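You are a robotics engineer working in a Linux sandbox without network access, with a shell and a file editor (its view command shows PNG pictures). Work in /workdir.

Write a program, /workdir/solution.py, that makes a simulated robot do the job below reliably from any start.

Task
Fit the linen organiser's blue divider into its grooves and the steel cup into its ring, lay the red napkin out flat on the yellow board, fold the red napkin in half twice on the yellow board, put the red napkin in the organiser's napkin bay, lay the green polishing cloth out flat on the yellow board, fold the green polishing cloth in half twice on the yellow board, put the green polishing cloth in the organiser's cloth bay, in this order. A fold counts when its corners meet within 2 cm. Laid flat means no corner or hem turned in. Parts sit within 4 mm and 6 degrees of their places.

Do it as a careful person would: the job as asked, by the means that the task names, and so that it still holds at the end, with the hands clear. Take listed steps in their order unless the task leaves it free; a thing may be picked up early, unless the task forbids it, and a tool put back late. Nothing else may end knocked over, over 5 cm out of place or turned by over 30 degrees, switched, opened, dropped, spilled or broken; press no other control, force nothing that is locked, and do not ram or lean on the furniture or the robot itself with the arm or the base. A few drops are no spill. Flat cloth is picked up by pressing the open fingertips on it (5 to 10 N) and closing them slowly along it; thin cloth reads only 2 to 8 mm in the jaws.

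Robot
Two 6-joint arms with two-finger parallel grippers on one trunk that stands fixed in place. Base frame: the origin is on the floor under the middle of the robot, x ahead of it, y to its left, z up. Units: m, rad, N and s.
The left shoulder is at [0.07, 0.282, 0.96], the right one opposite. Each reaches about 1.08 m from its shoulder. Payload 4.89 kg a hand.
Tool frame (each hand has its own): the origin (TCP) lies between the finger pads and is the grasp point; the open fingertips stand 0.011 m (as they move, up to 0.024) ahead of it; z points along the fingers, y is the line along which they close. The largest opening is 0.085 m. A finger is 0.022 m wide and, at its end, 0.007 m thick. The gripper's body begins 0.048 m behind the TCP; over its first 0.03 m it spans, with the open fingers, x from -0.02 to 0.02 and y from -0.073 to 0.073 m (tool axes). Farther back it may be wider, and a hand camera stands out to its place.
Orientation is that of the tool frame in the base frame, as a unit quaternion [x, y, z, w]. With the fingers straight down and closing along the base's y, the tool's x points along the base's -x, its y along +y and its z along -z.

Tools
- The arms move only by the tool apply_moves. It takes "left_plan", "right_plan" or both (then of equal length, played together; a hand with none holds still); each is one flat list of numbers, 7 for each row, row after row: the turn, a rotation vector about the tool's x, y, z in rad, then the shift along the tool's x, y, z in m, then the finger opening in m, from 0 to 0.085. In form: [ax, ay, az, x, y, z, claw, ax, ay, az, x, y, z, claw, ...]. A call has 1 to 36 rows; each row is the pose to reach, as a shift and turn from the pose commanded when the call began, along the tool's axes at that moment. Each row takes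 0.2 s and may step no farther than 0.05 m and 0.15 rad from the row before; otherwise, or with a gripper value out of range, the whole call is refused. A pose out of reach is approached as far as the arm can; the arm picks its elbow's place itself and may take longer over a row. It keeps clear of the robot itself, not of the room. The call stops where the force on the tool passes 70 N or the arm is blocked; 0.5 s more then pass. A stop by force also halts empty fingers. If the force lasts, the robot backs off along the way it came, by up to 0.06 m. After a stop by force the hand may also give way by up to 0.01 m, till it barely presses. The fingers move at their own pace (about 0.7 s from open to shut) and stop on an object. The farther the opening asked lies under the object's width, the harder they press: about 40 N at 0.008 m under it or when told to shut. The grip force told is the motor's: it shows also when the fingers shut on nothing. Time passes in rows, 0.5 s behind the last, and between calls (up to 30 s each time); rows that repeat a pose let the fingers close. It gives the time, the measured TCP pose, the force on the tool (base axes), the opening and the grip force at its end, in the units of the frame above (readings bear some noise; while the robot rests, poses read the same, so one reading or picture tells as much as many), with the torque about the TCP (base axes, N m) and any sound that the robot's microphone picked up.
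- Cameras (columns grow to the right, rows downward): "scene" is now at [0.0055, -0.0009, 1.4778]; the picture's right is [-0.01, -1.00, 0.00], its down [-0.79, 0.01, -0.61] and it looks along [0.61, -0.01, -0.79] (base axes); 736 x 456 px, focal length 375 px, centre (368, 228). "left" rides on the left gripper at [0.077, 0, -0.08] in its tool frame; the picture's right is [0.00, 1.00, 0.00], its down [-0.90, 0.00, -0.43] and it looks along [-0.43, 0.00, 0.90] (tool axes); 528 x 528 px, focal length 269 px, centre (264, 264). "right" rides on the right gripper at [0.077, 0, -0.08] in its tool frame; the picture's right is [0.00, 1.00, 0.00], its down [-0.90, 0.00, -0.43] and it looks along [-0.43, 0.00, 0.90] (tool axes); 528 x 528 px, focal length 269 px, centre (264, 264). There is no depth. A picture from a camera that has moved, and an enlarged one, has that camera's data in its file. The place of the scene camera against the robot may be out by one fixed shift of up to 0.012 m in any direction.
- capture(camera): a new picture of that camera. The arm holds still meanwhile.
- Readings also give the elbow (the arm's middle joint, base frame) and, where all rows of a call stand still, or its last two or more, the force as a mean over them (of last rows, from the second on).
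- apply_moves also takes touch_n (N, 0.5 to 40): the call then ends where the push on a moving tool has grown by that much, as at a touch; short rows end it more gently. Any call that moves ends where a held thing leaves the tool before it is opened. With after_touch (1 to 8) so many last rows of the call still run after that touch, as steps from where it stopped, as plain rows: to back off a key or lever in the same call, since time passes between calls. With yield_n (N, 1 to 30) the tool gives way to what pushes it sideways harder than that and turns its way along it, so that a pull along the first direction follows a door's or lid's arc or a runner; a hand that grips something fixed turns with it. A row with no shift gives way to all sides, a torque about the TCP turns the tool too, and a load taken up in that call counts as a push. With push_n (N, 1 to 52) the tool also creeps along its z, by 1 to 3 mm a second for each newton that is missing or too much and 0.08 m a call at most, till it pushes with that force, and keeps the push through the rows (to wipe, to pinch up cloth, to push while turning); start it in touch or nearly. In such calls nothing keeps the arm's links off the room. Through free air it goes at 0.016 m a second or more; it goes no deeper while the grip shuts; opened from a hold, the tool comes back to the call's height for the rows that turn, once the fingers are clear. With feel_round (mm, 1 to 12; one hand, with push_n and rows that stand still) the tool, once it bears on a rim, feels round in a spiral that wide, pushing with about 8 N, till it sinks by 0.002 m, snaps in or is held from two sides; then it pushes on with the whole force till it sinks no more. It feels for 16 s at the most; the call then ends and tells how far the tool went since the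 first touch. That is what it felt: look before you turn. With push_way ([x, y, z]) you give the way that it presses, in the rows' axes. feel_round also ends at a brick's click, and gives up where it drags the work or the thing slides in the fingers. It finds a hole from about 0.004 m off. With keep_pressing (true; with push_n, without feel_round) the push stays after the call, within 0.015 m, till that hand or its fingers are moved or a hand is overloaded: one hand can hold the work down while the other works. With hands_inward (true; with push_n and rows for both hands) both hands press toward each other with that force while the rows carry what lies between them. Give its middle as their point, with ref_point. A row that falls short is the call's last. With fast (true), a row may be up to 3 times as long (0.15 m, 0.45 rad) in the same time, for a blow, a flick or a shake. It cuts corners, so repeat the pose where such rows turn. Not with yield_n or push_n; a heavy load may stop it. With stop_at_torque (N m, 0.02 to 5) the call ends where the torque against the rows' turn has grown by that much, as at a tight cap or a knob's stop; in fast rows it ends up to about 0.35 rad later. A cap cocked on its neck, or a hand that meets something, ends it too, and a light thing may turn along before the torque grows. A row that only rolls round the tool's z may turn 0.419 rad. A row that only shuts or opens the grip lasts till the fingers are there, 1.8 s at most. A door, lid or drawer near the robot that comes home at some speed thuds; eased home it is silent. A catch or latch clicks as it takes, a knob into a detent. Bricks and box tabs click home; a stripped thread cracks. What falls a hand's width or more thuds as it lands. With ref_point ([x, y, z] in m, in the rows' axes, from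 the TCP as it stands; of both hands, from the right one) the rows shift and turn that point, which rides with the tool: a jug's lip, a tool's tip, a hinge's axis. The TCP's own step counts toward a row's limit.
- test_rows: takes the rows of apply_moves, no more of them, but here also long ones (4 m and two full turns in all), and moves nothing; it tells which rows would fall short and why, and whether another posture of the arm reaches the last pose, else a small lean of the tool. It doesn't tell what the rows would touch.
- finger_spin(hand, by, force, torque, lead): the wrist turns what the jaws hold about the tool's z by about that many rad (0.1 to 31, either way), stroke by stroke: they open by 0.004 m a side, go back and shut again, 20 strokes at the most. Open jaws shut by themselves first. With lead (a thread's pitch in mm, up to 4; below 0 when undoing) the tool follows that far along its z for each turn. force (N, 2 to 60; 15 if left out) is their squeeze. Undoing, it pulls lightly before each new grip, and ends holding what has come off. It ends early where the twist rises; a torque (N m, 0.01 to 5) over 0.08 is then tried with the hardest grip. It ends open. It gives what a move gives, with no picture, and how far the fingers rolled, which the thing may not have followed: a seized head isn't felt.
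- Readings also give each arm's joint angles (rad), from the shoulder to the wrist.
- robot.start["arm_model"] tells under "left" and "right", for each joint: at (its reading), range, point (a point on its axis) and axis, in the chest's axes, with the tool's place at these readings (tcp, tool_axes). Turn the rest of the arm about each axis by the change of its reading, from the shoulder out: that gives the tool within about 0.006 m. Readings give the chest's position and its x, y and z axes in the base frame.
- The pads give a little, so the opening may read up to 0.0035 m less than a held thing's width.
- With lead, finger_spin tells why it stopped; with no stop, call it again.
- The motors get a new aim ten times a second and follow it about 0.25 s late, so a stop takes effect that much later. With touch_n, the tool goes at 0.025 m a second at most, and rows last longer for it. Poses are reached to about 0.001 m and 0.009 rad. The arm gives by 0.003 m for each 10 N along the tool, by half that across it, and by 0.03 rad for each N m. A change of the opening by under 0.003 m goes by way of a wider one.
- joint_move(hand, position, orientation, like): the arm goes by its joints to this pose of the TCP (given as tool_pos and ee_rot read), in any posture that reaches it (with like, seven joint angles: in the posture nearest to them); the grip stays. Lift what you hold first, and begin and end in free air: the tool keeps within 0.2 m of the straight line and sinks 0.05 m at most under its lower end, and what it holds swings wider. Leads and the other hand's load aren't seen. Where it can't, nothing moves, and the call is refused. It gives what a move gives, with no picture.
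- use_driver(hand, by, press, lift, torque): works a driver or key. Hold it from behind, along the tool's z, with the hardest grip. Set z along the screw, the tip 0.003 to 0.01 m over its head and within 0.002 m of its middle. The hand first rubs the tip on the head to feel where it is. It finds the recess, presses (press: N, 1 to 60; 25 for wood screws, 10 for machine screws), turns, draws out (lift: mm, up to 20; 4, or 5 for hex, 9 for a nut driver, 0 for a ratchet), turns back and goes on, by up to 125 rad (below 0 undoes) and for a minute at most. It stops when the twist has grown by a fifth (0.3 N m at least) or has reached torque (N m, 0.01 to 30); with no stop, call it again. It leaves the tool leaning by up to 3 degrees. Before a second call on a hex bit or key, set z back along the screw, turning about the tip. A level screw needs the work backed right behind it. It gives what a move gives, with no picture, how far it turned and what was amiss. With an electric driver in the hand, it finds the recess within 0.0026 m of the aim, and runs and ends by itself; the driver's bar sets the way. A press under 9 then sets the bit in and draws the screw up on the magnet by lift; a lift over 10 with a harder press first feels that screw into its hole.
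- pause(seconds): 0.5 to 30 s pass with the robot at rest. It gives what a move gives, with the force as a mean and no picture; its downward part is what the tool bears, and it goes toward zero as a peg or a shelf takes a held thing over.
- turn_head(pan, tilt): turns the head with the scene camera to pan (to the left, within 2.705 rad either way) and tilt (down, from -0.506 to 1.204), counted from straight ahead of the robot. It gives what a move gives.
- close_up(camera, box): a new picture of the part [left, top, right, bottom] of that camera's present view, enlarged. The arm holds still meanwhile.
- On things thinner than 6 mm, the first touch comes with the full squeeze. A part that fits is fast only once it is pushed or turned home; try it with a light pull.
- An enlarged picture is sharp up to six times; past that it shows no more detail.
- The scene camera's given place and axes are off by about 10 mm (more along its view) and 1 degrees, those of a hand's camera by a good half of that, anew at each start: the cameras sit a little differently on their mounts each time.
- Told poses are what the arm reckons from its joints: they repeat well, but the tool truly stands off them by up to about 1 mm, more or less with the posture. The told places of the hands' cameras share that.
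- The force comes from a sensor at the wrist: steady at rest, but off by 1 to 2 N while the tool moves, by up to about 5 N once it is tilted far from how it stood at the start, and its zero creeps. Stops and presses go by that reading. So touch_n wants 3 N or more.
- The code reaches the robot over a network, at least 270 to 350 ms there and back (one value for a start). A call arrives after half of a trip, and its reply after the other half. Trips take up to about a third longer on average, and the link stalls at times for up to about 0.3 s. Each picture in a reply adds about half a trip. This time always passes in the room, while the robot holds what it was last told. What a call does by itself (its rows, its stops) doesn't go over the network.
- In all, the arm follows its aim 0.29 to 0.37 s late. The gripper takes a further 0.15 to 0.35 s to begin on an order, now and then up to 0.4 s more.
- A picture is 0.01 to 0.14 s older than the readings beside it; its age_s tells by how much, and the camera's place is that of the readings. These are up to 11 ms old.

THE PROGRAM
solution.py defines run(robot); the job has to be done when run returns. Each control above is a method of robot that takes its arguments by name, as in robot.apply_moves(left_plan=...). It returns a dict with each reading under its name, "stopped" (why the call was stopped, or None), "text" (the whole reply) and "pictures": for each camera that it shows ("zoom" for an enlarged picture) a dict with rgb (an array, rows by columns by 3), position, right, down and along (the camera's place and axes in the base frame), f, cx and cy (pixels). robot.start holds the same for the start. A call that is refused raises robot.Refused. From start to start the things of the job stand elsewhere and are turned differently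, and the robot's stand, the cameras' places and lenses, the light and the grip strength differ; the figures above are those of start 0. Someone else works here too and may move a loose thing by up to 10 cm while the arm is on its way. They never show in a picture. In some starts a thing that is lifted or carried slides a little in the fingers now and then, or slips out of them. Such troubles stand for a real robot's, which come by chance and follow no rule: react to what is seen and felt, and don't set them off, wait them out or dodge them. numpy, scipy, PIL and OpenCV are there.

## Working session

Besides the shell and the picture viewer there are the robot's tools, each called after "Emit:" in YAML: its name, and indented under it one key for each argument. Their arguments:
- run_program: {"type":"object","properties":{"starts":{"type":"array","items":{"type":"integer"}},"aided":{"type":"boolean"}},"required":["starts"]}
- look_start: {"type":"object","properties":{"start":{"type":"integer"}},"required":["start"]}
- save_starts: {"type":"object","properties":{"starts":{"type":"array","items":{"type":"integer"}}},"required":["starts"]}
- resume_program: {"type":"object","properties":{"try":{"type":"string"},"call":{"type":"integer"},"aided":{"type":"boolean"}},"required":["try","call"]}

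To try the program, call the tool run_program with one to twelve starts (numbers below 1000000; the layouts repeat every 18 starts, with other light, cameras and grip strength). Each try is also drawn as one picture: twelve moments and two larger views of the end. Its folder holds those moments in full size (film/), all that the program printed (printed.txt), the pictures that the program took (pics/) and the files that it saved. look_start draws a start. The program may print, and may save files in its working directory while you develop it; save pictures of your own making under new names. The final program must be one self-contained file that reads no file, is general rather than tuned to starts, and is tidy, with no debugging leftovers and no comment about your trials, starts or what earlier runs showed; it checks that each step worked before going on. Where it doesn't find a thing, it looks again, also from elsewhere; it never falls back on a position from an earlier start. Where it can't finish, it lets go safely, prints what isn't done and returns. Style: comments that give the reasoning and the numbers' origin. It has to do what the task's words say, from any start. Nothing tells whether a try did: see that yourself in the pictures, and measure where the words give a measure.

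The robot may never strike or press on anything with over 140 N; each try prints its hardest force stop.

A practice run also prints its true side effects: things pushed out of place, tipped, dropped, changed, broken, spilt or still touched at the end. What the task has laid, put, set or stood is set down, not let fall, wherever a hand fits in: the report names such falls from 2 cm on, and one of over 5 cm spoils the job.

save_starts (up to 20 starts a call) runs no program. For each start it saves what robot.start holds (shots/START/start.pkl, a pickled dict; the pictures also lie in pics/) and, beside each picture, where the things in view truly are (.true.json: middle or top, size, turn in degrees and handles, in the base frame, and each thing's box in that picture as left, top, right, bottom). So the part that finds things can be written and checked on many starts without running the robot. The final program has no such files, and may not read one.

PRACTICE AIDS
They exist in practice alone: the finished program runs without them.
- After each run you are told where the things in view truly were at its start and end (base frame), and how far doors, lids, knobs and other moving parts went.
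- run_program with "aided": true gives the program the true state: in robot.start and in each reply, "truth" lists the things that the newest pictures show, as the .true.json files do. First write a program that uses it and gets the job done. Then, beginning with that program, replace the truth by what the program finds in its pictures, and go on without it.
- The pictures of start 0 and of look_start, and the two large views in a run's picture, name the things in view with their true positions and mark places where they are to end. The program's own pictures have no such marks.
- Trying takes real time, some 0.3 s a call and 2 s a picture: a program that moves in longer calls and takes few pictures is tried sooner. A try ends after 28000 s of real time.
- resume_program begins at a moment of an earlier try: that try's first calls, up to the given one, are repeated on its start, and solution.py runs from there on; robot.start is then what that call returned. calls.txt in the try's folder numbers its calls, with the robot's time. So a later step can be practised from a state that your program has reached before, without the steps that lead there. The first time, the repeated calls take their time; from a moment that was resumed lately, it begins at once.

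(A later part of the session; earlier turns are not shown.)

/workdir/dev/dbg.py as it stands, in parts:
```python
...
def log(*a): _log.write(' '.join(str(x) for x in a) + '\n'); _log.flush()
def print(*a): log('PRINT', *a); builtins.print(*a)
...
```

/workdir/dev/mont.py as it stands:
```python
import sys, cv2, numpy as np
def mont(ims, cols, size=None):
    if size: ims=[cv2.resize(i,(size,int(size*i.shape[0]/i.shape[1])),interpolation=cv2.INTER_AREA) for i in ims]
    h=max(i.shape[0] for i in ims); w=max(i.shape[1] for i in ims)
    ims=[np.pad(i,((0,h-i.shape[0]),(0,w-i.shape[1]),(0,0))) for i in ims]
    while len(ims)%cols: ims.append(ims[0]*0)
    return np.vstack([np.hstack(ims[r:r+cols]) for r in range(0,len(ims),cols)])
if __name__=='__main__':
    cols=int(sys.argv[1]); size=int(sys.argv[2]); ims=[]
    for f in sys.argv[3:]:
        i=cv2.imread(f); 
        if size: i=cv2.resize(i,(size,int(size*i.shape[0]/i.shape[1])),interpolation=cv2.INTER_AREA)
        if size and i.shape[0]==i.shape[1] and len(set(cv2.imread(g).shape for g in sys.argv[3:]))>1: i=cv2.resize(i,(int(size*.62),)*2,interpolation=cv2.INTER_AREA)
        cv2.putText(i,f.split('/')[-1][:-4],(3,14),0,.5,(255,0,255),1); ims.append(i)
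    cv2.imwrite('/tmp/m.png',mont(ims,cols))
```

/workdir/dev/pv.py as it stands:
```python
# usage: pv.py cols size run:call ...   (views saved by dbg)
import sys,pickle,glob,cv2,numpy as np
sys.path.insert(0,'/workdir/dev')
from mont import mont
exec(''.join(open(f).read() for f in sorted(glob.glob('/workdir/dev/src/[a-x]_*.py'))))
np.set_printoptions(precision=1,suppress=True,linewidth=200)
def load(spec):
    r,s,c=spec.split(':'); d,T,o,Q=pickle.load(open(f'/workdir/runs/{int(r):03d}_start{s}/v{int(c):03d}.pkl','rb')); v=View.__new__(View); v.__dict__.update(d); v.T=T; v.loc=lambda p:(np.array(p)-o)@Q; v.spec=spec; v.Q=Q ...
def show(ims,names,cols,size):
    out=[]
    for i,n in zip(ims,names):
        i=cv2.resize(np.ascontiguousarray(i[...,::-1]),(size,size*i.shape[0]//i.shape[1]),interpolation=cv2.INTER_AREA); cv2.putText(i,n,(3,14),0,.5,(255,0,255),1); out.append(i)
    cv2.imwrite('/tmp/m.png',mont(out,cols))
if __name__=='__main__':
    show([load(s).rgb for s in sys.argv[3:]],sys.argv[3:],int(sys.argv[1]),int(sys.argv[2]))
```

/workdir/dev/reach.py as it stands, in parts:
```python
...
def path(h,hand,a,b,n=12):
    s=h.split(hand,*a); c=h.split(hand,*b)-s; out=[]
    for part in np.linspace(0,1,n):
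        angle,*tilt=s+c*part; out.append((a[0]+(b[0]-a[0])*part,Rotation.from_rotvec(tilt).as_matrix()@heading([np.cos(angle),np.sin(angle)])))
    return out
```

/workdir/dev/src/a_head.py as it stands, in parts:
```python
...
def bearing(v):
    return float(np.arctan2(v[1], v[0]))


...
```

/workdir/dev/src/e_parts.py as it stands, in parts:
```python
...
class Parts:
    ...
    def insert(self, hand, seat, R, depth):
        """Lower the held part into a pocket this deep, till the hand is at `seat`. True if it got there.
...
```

```bash
cd /workdir; cat > dev/res.sh <<'E'
#!/bin/bash
cd /workdir; for d in runs/$(printf %03d $1)_*; do echo "== $d"; grep -a "^RES\|PRINT\|TEXT\|put_back\|arch\|Error\|Unfinished\|TRUE div\|TRUE straw" $d/log.txt | grep -av "as much as\|RES edge" | sed 's/ hand out of reach, approached as far as the arm can//; s/^ *//' | cut -c1-${2:-120} | awk '/TEXT/{n++; if(n>3) next} !/TEXT/{n=0} {print}'; done
E
dev/res.sh 55
```

```text
== runs/055_start144
TRUE divider [259.9,37.1,27.9] yaw -0.2 tilt 0
TRUE straw cup [142.3,181.0,35.9] yaw -17.2 tilt 0
RES parts c105
RES red flat c127 246 351 top 3
RES red f1 c153 5 2 -1,-5 -1,-2 top 14
RES red f2 c178 21 -4,-3 -6,5 -2,5 11,-8 top 23
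RES red bay c199 33 -4,-13 -7,14 -1,11 12,-13 top 24
521 c213 arch [-152.0,147.0,0.0] -0.1408 -> None
RES gre flat c228 255 364 top 9
RES gre f1 c254 11 4 4,-10 1,4 top 18
RES gre f2 c279 30 -8,-2 -2,8 -4,9 14,-15 top 25
c292 TEXT right: row 18 (row 18: joint 3 at its end (1 is at the shoulder); short by 0.004 m and 0.0 rad)
c293 TEXT right: row 4 (row 4: joint 3 at its end (1 is at the shoulder); short by 0.01 m and 0.0 rad)
c299 TEXT right: row 12 (row 12: joint 3 at its end (1 is at the shoulder); short by 0.003 m and 0.052 rad)
RES gre bay c300 48 -18,7 -2,5 0,3 21,-15 top 49
== runs/055_start147
TRUE divider [260.5,38.2,28.2] yaw 0.1 tilt 0
TRUE straw cup [143.5,181.5,36.2] yaw 16.1 tilt 0
RES parts c107
RES red flat c128 247 350 top 4
RES red f1 c154 3 4 -1,-3 -4,-2 top 15
RES red f2 c173 19 -3,-4 -5,7 -1,3 9,-6 top 25
RES red bay c194 31 -1,-9 -9,13 -3,6 12,-9 top 21
RES gre flat c210 256 360 top 9
RES ast['clock'], D['n']), name, *[s for s in map(fmt, a) if s != '.'], '->', fmt(r)); return r
raise Unfinished(f"the {colour} cloth's hem would not come to the table's edge")
<run_path>.Unfinished: the green cloth's hem would not come to the table's edge
== runs/055_start149
c35 TEXT left: row 11 (row 11: joint 3 at its end (1 is at the shoulder); short by 0.017 m and 0.0 rad)
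TRUE divider [250.9,37.9,28.1] yaw -0.2 tilt 0
223 c101 put_back right [-100.0,246.6,39.0] 0.085 -> None
285 c129 put_back right [-93.6,245.6,39.0] 0.085 -> None
350 c158 put_back right [-89.0,244.6,39.0] 0.085 -> None
414 c187 put_back right [-78.0,251.6,39.0] 0.085 -> None
475 c215 put_back right [-67.0,249.0,39.0] 0.085 -> None
545 c247 put_back right [-60.0,245.8,39.0] 0.085 -> None
613 c278 put_back right [-56.4,240.8,39.0] 0.085 -> None
674 c306 put_back right [-51.6,238.8,39.0] 0.085 -> None
RES solution.py", line 1112, in run
raise Unfinished('the cup would not go into its ring')
<run_path>.Unfinished: the cup would not go into its ring
== runs/055_start152
TRUE divider [258.2,37.7,28.1] yaw -0.2 tilt 0
TRUE straw cup [144.2,183.8,36.1] yaw -9.2 tilt 0
RES parts c106
294 c119 arch [-152.0,-147.0,0.0] 0.1753 -> None
RES red flat c140 247 347 top 4
RES red f1 c166 4 8 -2,-4 -6,-5 top 15
RES red f2 c185 25 -2,-5 -7,10 -1,3 10,-8 top 24
RES red bay c212 31 0,-7 -10,10 -2,3 12,-6 top 22
RES gre flat c228 255 360 top 8
RES gre f1 c254 10 3 4,-9 2,2 top 17
RES gre f2 c273 24 -7,-1 -1,7 -3,7 11,-13 top 23
c286 TEXT right: row 16 (row 16: joint 3 at its end (1 is at the shoulder); short by 0.007 m and 0.0 rad)
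c287 TEXT right: row 1 (row 1: joint 3 at its end (1 is at the shoulder); short by 0.007 m and 0.0 rad)
c293 TEXT right: row 5 (row 5: joint 3 at its end (1 is at the shoulder); short by 0.003 m and 0.07 rad)
RES gre bay c294 30 -9,-3 -4,7 -3,7 16,-11 top 43
== runs/055_start154
154 c68 put_back left [-13.7,203.3,29.8] 0.06 -> None
221 c96 put_back left [-14.1,206.6,30.4] 0.06 -> None
315 c138 put_back left [-16.6,210.0,29.4] 0.06 -> None
386 c168 put_back left [-21.3,213.4,30.1] 0.06 -> None
462 c200 put_back left [-23.3,216.5,30.3] 0.06 -> None
540 c234 put_back left [-26.7,219.2,30.1] 0.06 -> None
631 c274 put_back left [-28.9,223.4,29.2] 0.06 -> None
714 c310 put_back left [-29.2,226.0,29.6] 0.06 -> None
TRUE divider [-7.9,228.9,29.1] yaw 11.0 tilt 0
TRUE straw cup [134.2,178.8,36.1] yaw -3.0 tilt 0
RES parts c366
RES red flat c387 248 350 top 4
RES red f1 c413 5 5 -3,-4 -4,-4 top 14
RES red f2 c432 15 -3,-4 -4,5 0,3 8,-4 top 23
RES red bay c453 33 -2,-10 -7,14 -1,7 10,-11 top 27
1113 c467 arch [-152.0,147.0,0.0] -0.1333 -> None
RES gre flat c482 257 364 top 7
RES gre f1 c508 6 5 3,-6 2,5 top 16
RES gre f2 c527 18 -7,-2 1,6 -2,6 8,-10 top 26
c546 TEXT right: row 16 (row 16: joint 3 at its end (1 is at the shoulder); short by 0.003 m and 0.0 rad)
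c547 TEXT right: row 1 (row 1: joint 3 at its end (1 is at the shoulder); short by 0.005 m and 0.0 rad)
c553 TEXT right: row 7 (row 7: joint 3 at its end (1 is at the shoulder); short by 0.006 m and 0.122 rad)
RES gre bay c554 21 -4,-6 -1,2 1,10 5,-7 top 35
== runs/055_start157
TRUE divider [262.1,37.4,29.1] yaw -0.0 tilt 0
TRUE straw cup [143.3,181.7,37.1] yaw 8.0 tilt 0
RES parts c102
272 c115 arch [-152.0,-147.0,0.0] 0.1542 -> None
RES red flat c136 231 340 top 16
RES .last['clock'], D['n']), name, *[s for s in map(fmt, a) if s != '.'], '->', fmt(r)); return r
raise Unfinished(f"the {colour} cloth's hem would not come to the table's edge")
<run_path>.Unfinished: the red cloth's hem would not come to the table's edge
```

```bash
cd /workdir; head -12 runs/055_start149/log.txt | cut -c1-200; ls runs/055_start149/v*.pkl | head -40| sed 's/.*\/v//;s/.pkl//' | tr '\n' ' '; echo; ls runs/055_start154/v*.pkl | head -30| sed 's/.*\/v//;s/.pkl//' | tr '\n' ' '; cat > /tmp/a.py <<'E'
import sys; sys.path.insert(0,'/workdir/dev')
from pv import *
for r,s in ((55,149),(48,149),(55,154),(48,154)):
    fs=sorted(glob.glob(f'/workdir/runs/{r:03d}_start{s}/v*.pkl')); f=fs[min(len(fs)-1,26 if (r,s)==(55,149) else 14)]
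    v=load(f'{r}:{s}:{f[-7:-4]}')
    print(r,s,f[-8:],{k:(v.loc(t.get('top') or t['centre'])*1000).round(1).tolist() for k,t in v.T.items() if k in('yellow board',"organiser's napkin bay",'divider')}, np.degrees(bearing(v.Q[:,0])))
E
python3 /tmp/a.py
```

```text
RES edge -0.169
     c35 TEXT left hand out of reach, approached as far as the arm can: row 11 (row 11: joint 3 at its end (1 is at the shoulder); short by 0.017 m and 0.0 rad)
     TRUE divider [250.9,37.9,28.1] yaw -0.2 tilt 0
 223 c101 put_back right [-100.0,246.6,39.0] 0.085 -> None
 285 c129 put_back right [-93.6,245.6,39.0] 0.085 -> None
 350 c158 put_back right [-89.0,244.6,39.0] 0.085 -> None
 414 c187 put_back right [-78.0,251.6,39.0] 0.085 -> None
 475 c215 put_back right [-67.0,249.0,39.0] 0.085 -> None
 545 c247 put_back right [-60.0,245.8,39.0] 0.085 -> None
 613 c278 put_back right [-56.4,240.8,39.0] 0.085 -> None
 674 c306 put_back right [-51.6,238.8,39.0] 0.085 -> None
RES solution.py", line 1112, in run
001 008 010 012 014 016 018 021 023 025 027 029 036 039 041 045 047 068 071 073 076 078 080 082 104 106 109 111 113 115 132 134 137 139 141 143 161 163 166 168 
001 008 010 012 014 016 018 021 023 025 027 029 036 038 042 044 071 073 075 078 082 084 099 101 103 106 110 112 141 143 55 149 v109.pkl {'divider': [250.9, 37.9, 28.1], 'yellow board': [-8.0, 7.6, 0.1], "organiser's napkin bay": [251.4, -39.1, 1.1]} -44.82409674556385
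48 149 v043.pkl {'divider': [12.0, 195.2, 29.1], 'yellow board': [-0.9, -0.0, 0.1], "organiser's napkin bay": [258.6, -50.4, 1.1]} -44.96079165601979
55 154 v042.pkl {'divider': [8.4, 207.0, 30.1], 'yellow board': [-1.4, 0.5, 0.1], "organiser's napkin bay": [258.8, -48.8, 1.1]} -45.023248833222866
48 154 v042.pkl {'divider': [9.3, 207.8, 29.3], 'yellow board': [-1.3, 0.6, 0.3], "organiser's napkin bay": [258.9, -48.9, 1.3]} -44.99839120032363
```

```bash
cd /workdir/dev; cat tv4.py | head -30; cat > /tmp/a.py <<'E'
import sys; sys.path.insert(0,'/workdir/dev')
from pv import *
for r,s in ((55,149),(48,149)):
    fs=sorted(glob.glob(f'/workdir/runs/{r:03d}_start{s}/v*.pkl'))[:13]
    vs=[load(f'{r}:{s}:{f[-7:-4]}') for f in fs]
    for v in vs[1:3]+vs[-2:]:
        print(r,v.spec,v.camera,{k[:12]:(v.loc(t.get('top') or t['centre'])*1000).round(1).tolist() for k,t in v.T.items() if k in('yellow board',"organiser's napkin bay")}, round(np.degrees(bearing(v.Q[:,0])),2))
    if r==55: show([v.rgb for v in vs[1:13]],[v.spec for v in vs[1:13]],6,300)
E
python3 /tmp/a.py
```

```text
import sys,json,pickle; sys.argv=['x']
from pv import *
class Rb: pass
def hands_of(s):
    r=Rb(); r.start=pickle.load(open(f'/workdir/shots/{s}/start.pkl','rb')); h=Hands(r); T={}
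    for f in glob.glob(f'/workdir/shots/{s}/**/*.true.json',recursive=True):
        j=json.load(open(f)); j=j if isinstance(j,list) else j.get('things',j)
        for t in j: T[t['name']]=t
    h.origin=np.array(T['yellow board']['top']); h.axes=spin(UP,-np.pi/4); return h,T
if __name__=='__main__':
  P=lambda *a:np.array(a)
  tests={'f1R':(RIGHT,P(.115,.05,.125),heading(-U)),'f1Rdown':(RIGHT,P(.115,-.11,.015),spin(U,.6)@heading(-U)),'f1Rret':(RIGHT,P(.115,-.17,.07),spin(U,.6)@heading(-U)),
  'f1L':(LEFT,P(-.115,-.17,.07),spin(U,.6)@heading(U)),'f1L0':(LEFT,P(-.115,.05,.125),heading(U)),
  'f2L':(LEFT,P(.05,-.016,.105),heading(-V,.22)),'f2Lp':(LEFT,P(0.008,-.016,-.012),heading(-V,.22)),'f2Lh':(LEFT,P(0.008,.045,.07),heading(-V,.22)),'f2R':(RIGHT,P(.05,-.1,.105),heading(V,.22)),'f2Lr':(LEFT,P(-.17,-.016,.07),spin(-V,.6)@heading(-V,.22)),'f2Rr':(RIGHT,P(-.17,-.1,.07),spin(-V,.6)@heading(V,.22)),
  'cL+v':(LEFT,P(0,.11,-.01),heading(V)),'cL-u':(LEFT,P(-.11,0,-.01),heading(U)),'cR':(RIGHT,P(.12,0,-.01),heading(U)),'gL':(LEFT,P(-.29,-.11,-.01),heading(-V)),'gL2':(LEFT,P(-.29,.06,-.01),heading(-V)),
  'parkL':(LEFT,*Hands.PARKS[LEFT]),'seeR':(RIGHT,P(0,0,.236),heading(V)),'pick':(RIGHT,P(-.06,-.06,0),heading(-V)),'pickl':(RIGHT,P(-.06,-.06,0),heading(-V,-.45))}
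  for s in range(18):
    h,T=hands_of(s); bad=[k for k,t in tests.items() if not h.reaches(*t)]
    leans=[next((l for l in (0,-.1,-.2,-.3,-.4,-.5,-.6) if all(h.reaches(RIGHT,P(.26,v,z),heading(-V,l)) for z in (-.008,.135))),None) for v in (-.05,.124)]
    print(s,h.origin[:2]*1000,bad,leans)
55 55:149:008 right {'yellow board': [3.0, 25.8, 0.1], "organiser's ": [262.8, -22.6, 1.1]} -45.39
55 55:149:010 right {'yellow board': [3.0, 25.8, 0.1], "organiser's ": [262.8, -22.6, 1.1]} -45.39
55 55:149:029 left {'yellow board': [3.0, 25.8, 0.1], "organiser's ": [262.8, -22.6, 1.1]} -45.39
55 55:149:036 left {'yellow board': [-8.0, 7.6, 0.1], "organiser's ": [251.4, -43.4, 1.1]} -44.82
48 48:149:008 right {'yellow board': [3.0, 25.8, 0.1], "organiser's ": [262.8, -22.6, 1.1]} -45.39
48 48:149:010 right {'yellow board': [3.0, 25.8, 0.1], "organiser's ": [262.8, -22.6, 1.1]} -45.39
48 48:149:029 left {'yellow board': [3.0, 25.8, 0.1], "organiser's ": [262.8, -22.6, 1.1]} -45.39
48 48:149:036 left {'yellow board': [-0.9, -0.0, 0.1], "organiser's ": [258.6, -50.4, 1.1]} -44.96
```

View /tmp/m.png

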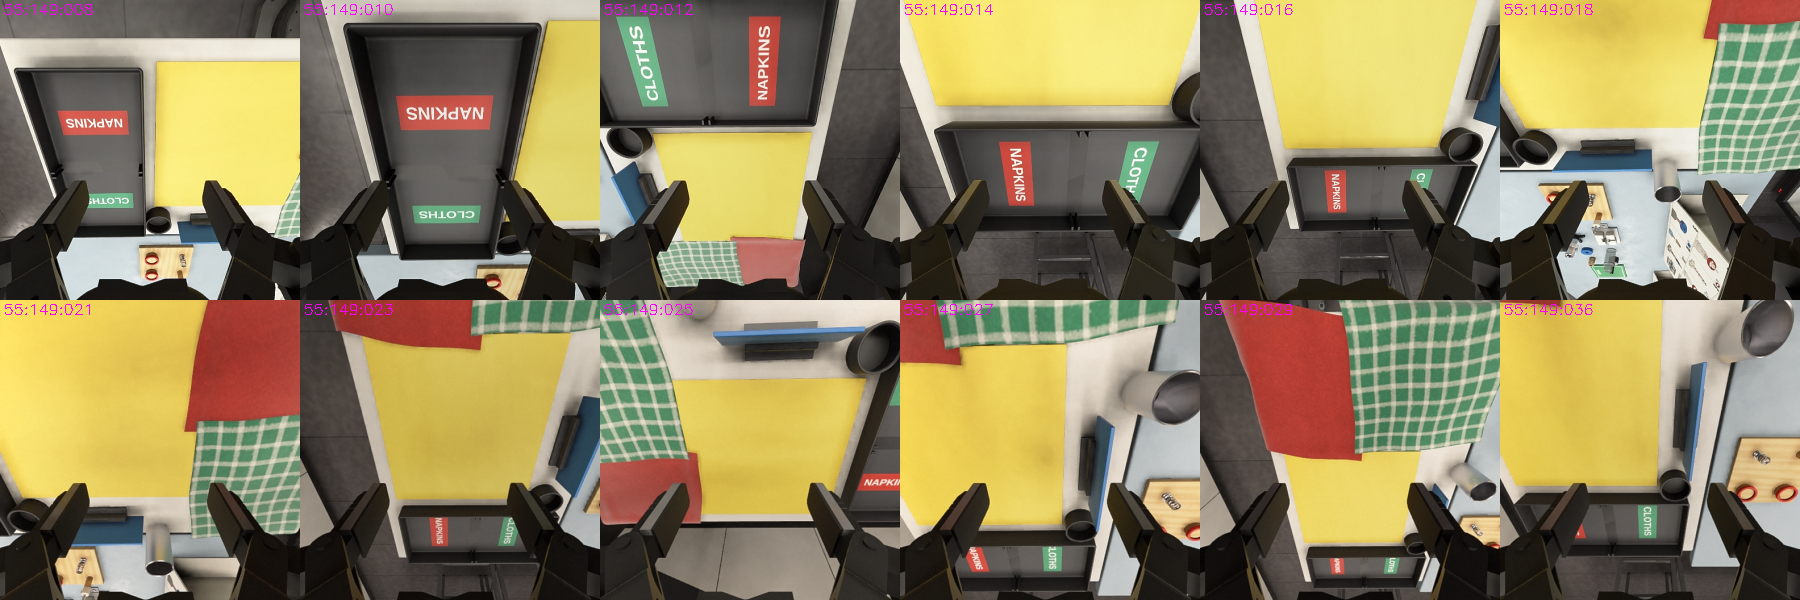

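```bash
cd /workdir/dev; wc -l src/*.py *.py | tail -60; cat src/a_head.py src/b_motion.py
```

```text
    87 src/a_head.py
   164 src/b_motion.py
   190 src/c_vision.py
   135 src/d_eyes.py
   212 src/e_parts.py
   233 src/f_cloths.py
    50 cal0.py
    40 cal1.py
    47 cal2.py
    16 colours.py
    14 crop.py
    46 dbg.py
    26 e1.py
    26 e10.py
    12 e11.py
    41 e12.py
    39 e2.py
    32 e3.py
    36 e4.py
    12 e5.py
    22 e6.py
    26 e7.py
    43 e8.py
    37 e9.py
    37 hooks.py
    33 kin.py
   284 lib0.py
   143 lib1.py
    15 mont.py
   233 old_cloths.py
     9 plan.py
    15 pv.py
    13 r1.py
    37 reach.py
    13 t1.py
    13 t2.py
    11 t3.py
     8 tab.py
    10 tv1.py
    20 tv2.py
    11 tv3.py
    20 tv4.py
    15 x0.py
    30 x1.py
    46 x10.py
    34 x11.py
     6 x12.py
     7 x13.py
    21 x14.py
    27 x15.py
    18 x16.py
    12 x2.py
    20 x3.py
    16 x4.py
    28 x5.py
    20 x6.py
    17 x7.py
    10 x8.py
    38 x9.py
  2876 total
"""Stock the linen organiser: fit the divider and the cup, then fold and stow both cloths.

All places are in the board frame. Its origin is the middle of the yellow board's top, u points to
the organiser, v runs from the napkin bay to the cloth bay, and z is up. A hand's pose is the point
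where its shut fingertips meet, with the tool's axes as the columns of a matrix.
"""
import cv2
import numpy as np
from scipy.spatial.transform import Rotation

U, V, UP = np.eye(3)
LEFT, RIGHT = 'left', 'right'
HANDS = (LEFT, RIGHT)

# The things' own measures (m).
BOARD = np.array([.152, .147])      # half sizes
TABLE = -.004                       # the board is 4 mm thick
LABEL = np.array([.060, .022])      # half sizes of the label on each bay's floor
DIVIDER = np.array([.0825, .0025, .0275])   # half sizes
DIVIDER_FOOT = .002                 # its lower edge while it stands in its rest
CUP_RADIUS, CUP_HEIGHT = .025, .070
CLOTHS = {'red': .25, 'green': .26}         # both are squares
# The organiser, measured from the middle between its grooves.
FLOOR, WALL, RING_TOP = .001, .031, .024
LABELS = {'red': -.090 * V, 'green': .090 * V}
BAYS = {'red': -.087 * V, 'green': .087 * V}
RING = np.array([-.1172, .1440, 0])

# The gripper (m).
OPEN = .085
FINGER = .007                       # a finger's thickness at its end
TIP = .024                          # the shut fingertips, ahead of the TCP
CAMERA = np.array([.077, 0, -.080 - TIP])   # the hand camera, from the shut fingertips
WRIST = .266                        # the wrist, behind the shut fingertips


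class Unfinished(Exception):
    """A step could not be done, in spite of its retries."""


def unit(v):
    return np.asarray(v, float) / np.linalg.norm(v)


def flat(p):
    return np.array([p[0], p[1], 0.])


def spin(axis, angle):
    return Rotation.from_rotvec(unit(axis) * angle).as_matrix()


def bearing(v):
    return float(np.arctan2(v[1], v[0]))


def wrap(angle, period=2 * np.pi):
    return (angle + period / 2) % period - period / 2


def heading(way, lean=0.):
    """Tool axes with the fingers down, closing across `way`, and the camera looking along it.

    A positive lean swings the fingers toward `way`.
    """
    x = -unit(flat(way))
    return np.column_stack([x, np.cross(-UP, x), -UP]) @ spin(-V, lean)


def ground(point):
    """The height of what lies under a point: the board or the table."""
    return 0. if (np.abs(point[:2]) < BOARD).all() else TABLE


def fit(residuals, guess, spread, gates):
    """Gauss-Newton fit that trusts `guess` within `spread` and ignores residuals over each gate."""
    guess, spread = np.array(guess, float), np.array(spread, float)
    x = guess.copy()
    for gate in gates:
        r = residuals(x)
        slopes = np.column_stack([(residuals(x + step * 1e-3) - r) * 1e3 for step in np.diag(spread)])
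        weights = np.clip(1 - (r / gate) ** 2, 0, 1) ** 2 / gate ** 2
        x = x - spread * np.linalg.solve(slopes.T @ (slopes * weights[:, None]) + np.eye(len(x)),
                                         slopes.T @ (weights * r) + (x - guess) / spread)
    return x


# ---------------------------------------------------------------- moving

class Arm:
    """One arm's kinematics in the base frame, from the model that the robot gives at the start."""

    def __init__(self, model, chest, chest_axes):
        live = [i for i, axis in enumerate(model['axis']) if np.any(axis)]
        self.rest = np.array(model['at'])[live]
        self.limits = np.array(model['range'])[live]
        self.points = np.array(model['point'])[live] @ chest_axes + chest
        self.axes = np.array([unit(model['axis'][i]) for i in live]) @ chest_axes
        self.tcp = np.array(model['tcp']) @ chest_axes + chest
        self.tool = (np.array(model['tool_axes']) @ chest_axes).T

    def forward(self, angles):
        R, shift, points, axes = np.eye(3), np.zeros(3), [], []
        turns = Rotation.from_rotvec(self.axes * (angles - self.rest)[:, None]).as_matrix()
        for turn, point, axis in zip(turns, self.points, self.axes):
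            points.append(R @ point + shift)
            axes.append(R @ axis)
            shift = shift + R @ (point - turn @ point)
            R = R @ turn
        return R @ self.tcp + shift, R @ self.tool, np.array(points), np.array(axes)

    def reaches(self, tcp, R):
        """Whether the pose has a posture with the elbow still bent and no joint at its stop."""
        angles = self.rest.copy()
        for _ in range(30):
            at, turned, points, axes = self.forward(angles)
            error = np.r_[tcp - at, Rotation.from_matrix(R @ turned.T).as_rotvec() * .3]
            if np.linalg.norm(error) < 3e-4:
                angles[5] = wrap(angles[5])
                slack = min((angles - self.limits[:, 0]).min(), (self.limits[:, 1] - angles).min())
                return angles[2] > .25 and slack > .05
            J = np.c_[np.cross(axes, at - points), axes * .3].T
            step = J.T @ np.linalg.solve(J @ J.T + 1e-4 * np.eye(6), error)
            angles += step * min(1, .5 / np.abs(step).max())
            angles[2] = max(angles[2], .02)
        return False


class Hands:
    """Both arms, moved in the board frame. A goal is (point, axes, opening); None keeps a part."""

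    PARKS = {LEFT: (np.array([-.40, .10, .19]), heading(U)), RIGHT: (np.array([.08, -.30, .19]), heading(V))}
    CLEAR = .10     # fingertips this high pass over everything on the work table

    def __init__(self, robot):
        self.robot = robot
        self.last = dict(robot.start)
        self.origin, self.axes = np.zeros(3), np.eye(3)
        chest = np.array(self.last['chest position']), np.array(self.last['chest axes'])
        self.arms = {hand: Arm(self.last['arm_model'][hand], *chest) for hand in HANDS}
        self.claw = {hand: min(OPEN, self.gap(hand)) for hand in HANDS}

    def call(self, control, **arguments):
        reply = getattr(self.robot, control)(**arguments)
        self.last.update(reply)
        return reply

    def local(self, point):
        return (np.array(point) - self.origin) @ self.axes

    def rot(self, hand):
        return self.axes.T @ Rotation.from_quat(self.last[hand + '_ee_rot']).as_matrix()

    def pos(self, hand):
        return self.local(self.last[hand + '_tool_pos']) + self.rot(hand)[:, 2] * TIP

    def gap(self, hand):
        return self.last[hand + '_finger_gap']

    def force(self, hand):
        return np.array(self.last[hand + '_ft_force']) @ self.axes

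    def reaches(self, hand, point, R):
        return self.arms[hand].reaches(self.origin + self.axes @ (point - R[:, 2] * TIP), self.axes @ R)

    def outward(self, hand, point):
        """The level way from the arm's first joint to the point."""
        return flat(point - self.local(self.arms[hand].points[0]))

    def down(self, hand):
        """Straight down, in the hand's axes."""
        return [float(x) for x in -self.rot(hand)[2]]

    def play(self, paths, **options):
        """Run each hand's list of goals as rows. Returns why it stopped early, or None."""
        count = max(map(len, paths.values()))
        for first in range(0, count, 36):
            plans = {}
            for hand, path in paths.items():
                R0 = self.rot(hand)
                tcp = self.pos(hand) - R0[:, 2] * TIP
                rows = []
                for point, R, claw in (path + path[-1:] * (count - len(path)))[first:first + 36]:
                    rows += [*Rotation.from_matrix(R0.T @ R).as_rotvec(), *(point - R[:, 2] * TIP - tcp) @ R0, claw]
                    self.claw[hand] = claw
                plans[hand + '_plan'] = [float(x) for x in rows]
            stopped = self.call('apply_moves', **plans, **options)['stopped']
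            if stopped:
                return stopped
        return None

    def split(self, hand, point, R):
        """The tool's axes as a heading angle and a tilt vector.

        The wrist cannot roll through the heading that faces the arm's own base, so the angle is
        counted from the opposite one. The wrist stands 0.127 m beside the plane of the arm.
        """
        hinge = np.cross(-UP, R[:, 2])
        sine = np.linalg.norm(hinge)
        tilt = hinge / max(sine, 1e-9) * np.arctan2(sine, -R[2, 2])
        way = -(Rotation.from_rotvec(-tilt).as_matrix() @ R)[:, 0]
        out = self.outward(hand, point - R[:, 2] * WRIST)
        middle = bearing(out) + (1 if hand == LEFT else -1) * np.arcsin(.127 / np.linalg.norm(out))
        return np.r_[middle + wrap(bearing(way) - middle), tilt]

    def go(self, goals, step=.04, turn=.13, hold=0, **options):
        """Move the hands together along straight lines through their goals, then hold for some rows."""
        goals = {hand: goal if isinstance(goal, list) else [goal] for hand, goal in goals.items()}
        paths = {hand: [(self.pos(hand), self.rot(hand), self.claw[hand])] for hand in goals}
        for leg in range(max(map(len, goals.values()))):
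            legs, rows = {}, 1
            for hand, goal in goals.items():
                a = paths[hand][-1]
                b = [old if new is None else new for old, new in zip(a, goal[min(leg, len(goal) - 1)])]
                start = self.split(hand, *a[:2])
                change = self.split(hand, *b[:2]) - start
                angle = np.linalg.norm(change)
                rows = max(rows, (np.linalg.norm(b[0] - a[0]) + TIP * angle) / step, angle / turn)
                legs[hand] = a[0], b[0] - a[0], start, change, b[2]
            rows = int(np.ceil(rows))
            for hand, (point, shift, start, change, claw) in legs.items():
                for part in np.arange(1, rows + 1) / rows:
                    angle, *tilt = start + change * part
                    R = Rotation.from_rotvec(tilt).as_matrix() @ heading([np.cos(angle), np.sin(angle)])
                    paths[hand].append((point + shift * part, R, claw))
        return self.play({hand: path[1:] + path[-1:] * hold for hand, path in paths.items()}, **options)

    def travel(self, goals, hold=1):
        """Go up, across and down to each hand's goal."""
        def raised(point):
            return flat(point) + UP * max(point[2], self.CLEAR)
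        stopped = self.go({hand: [(raised(self.pos(hand)), None, None), (raised(point), R, claw), (point, R, claw)]
                           for hand, (point, R, claw) in goals.items()}, step=.045, hold=hold)
        if stopped and 'left the tool' not in stopped:
            raise Unfinished('an arm was stopped on its way: ' + stopped)

    def park(self, *hands):
        away = [hand for hand in hands if np.linalg.norm(self.pos(hand) - self.PARKS[hand][0]) > .02]
        if away:
            self.travel({hand: (*self.PARKS[hand], OPEN) for hand in away}, hold=0)

    def grip(self, claw, *hands):
        self.claw.update({hand: claw for hand in hands})
        self.call('apply_moves', **{hand + '_plan': [0.] * 6 + [float(claw)] for hand in hands})

    def press(self, hand, force, rows, **options):
        """Creep straight down until the hand pushes with this force."""
        return self.play({hand: [(self.pos(hand), self.rot(hand), self.claw[hand])] * rows},
                         push_n=force, push_way=self.down(hand), **options)
```

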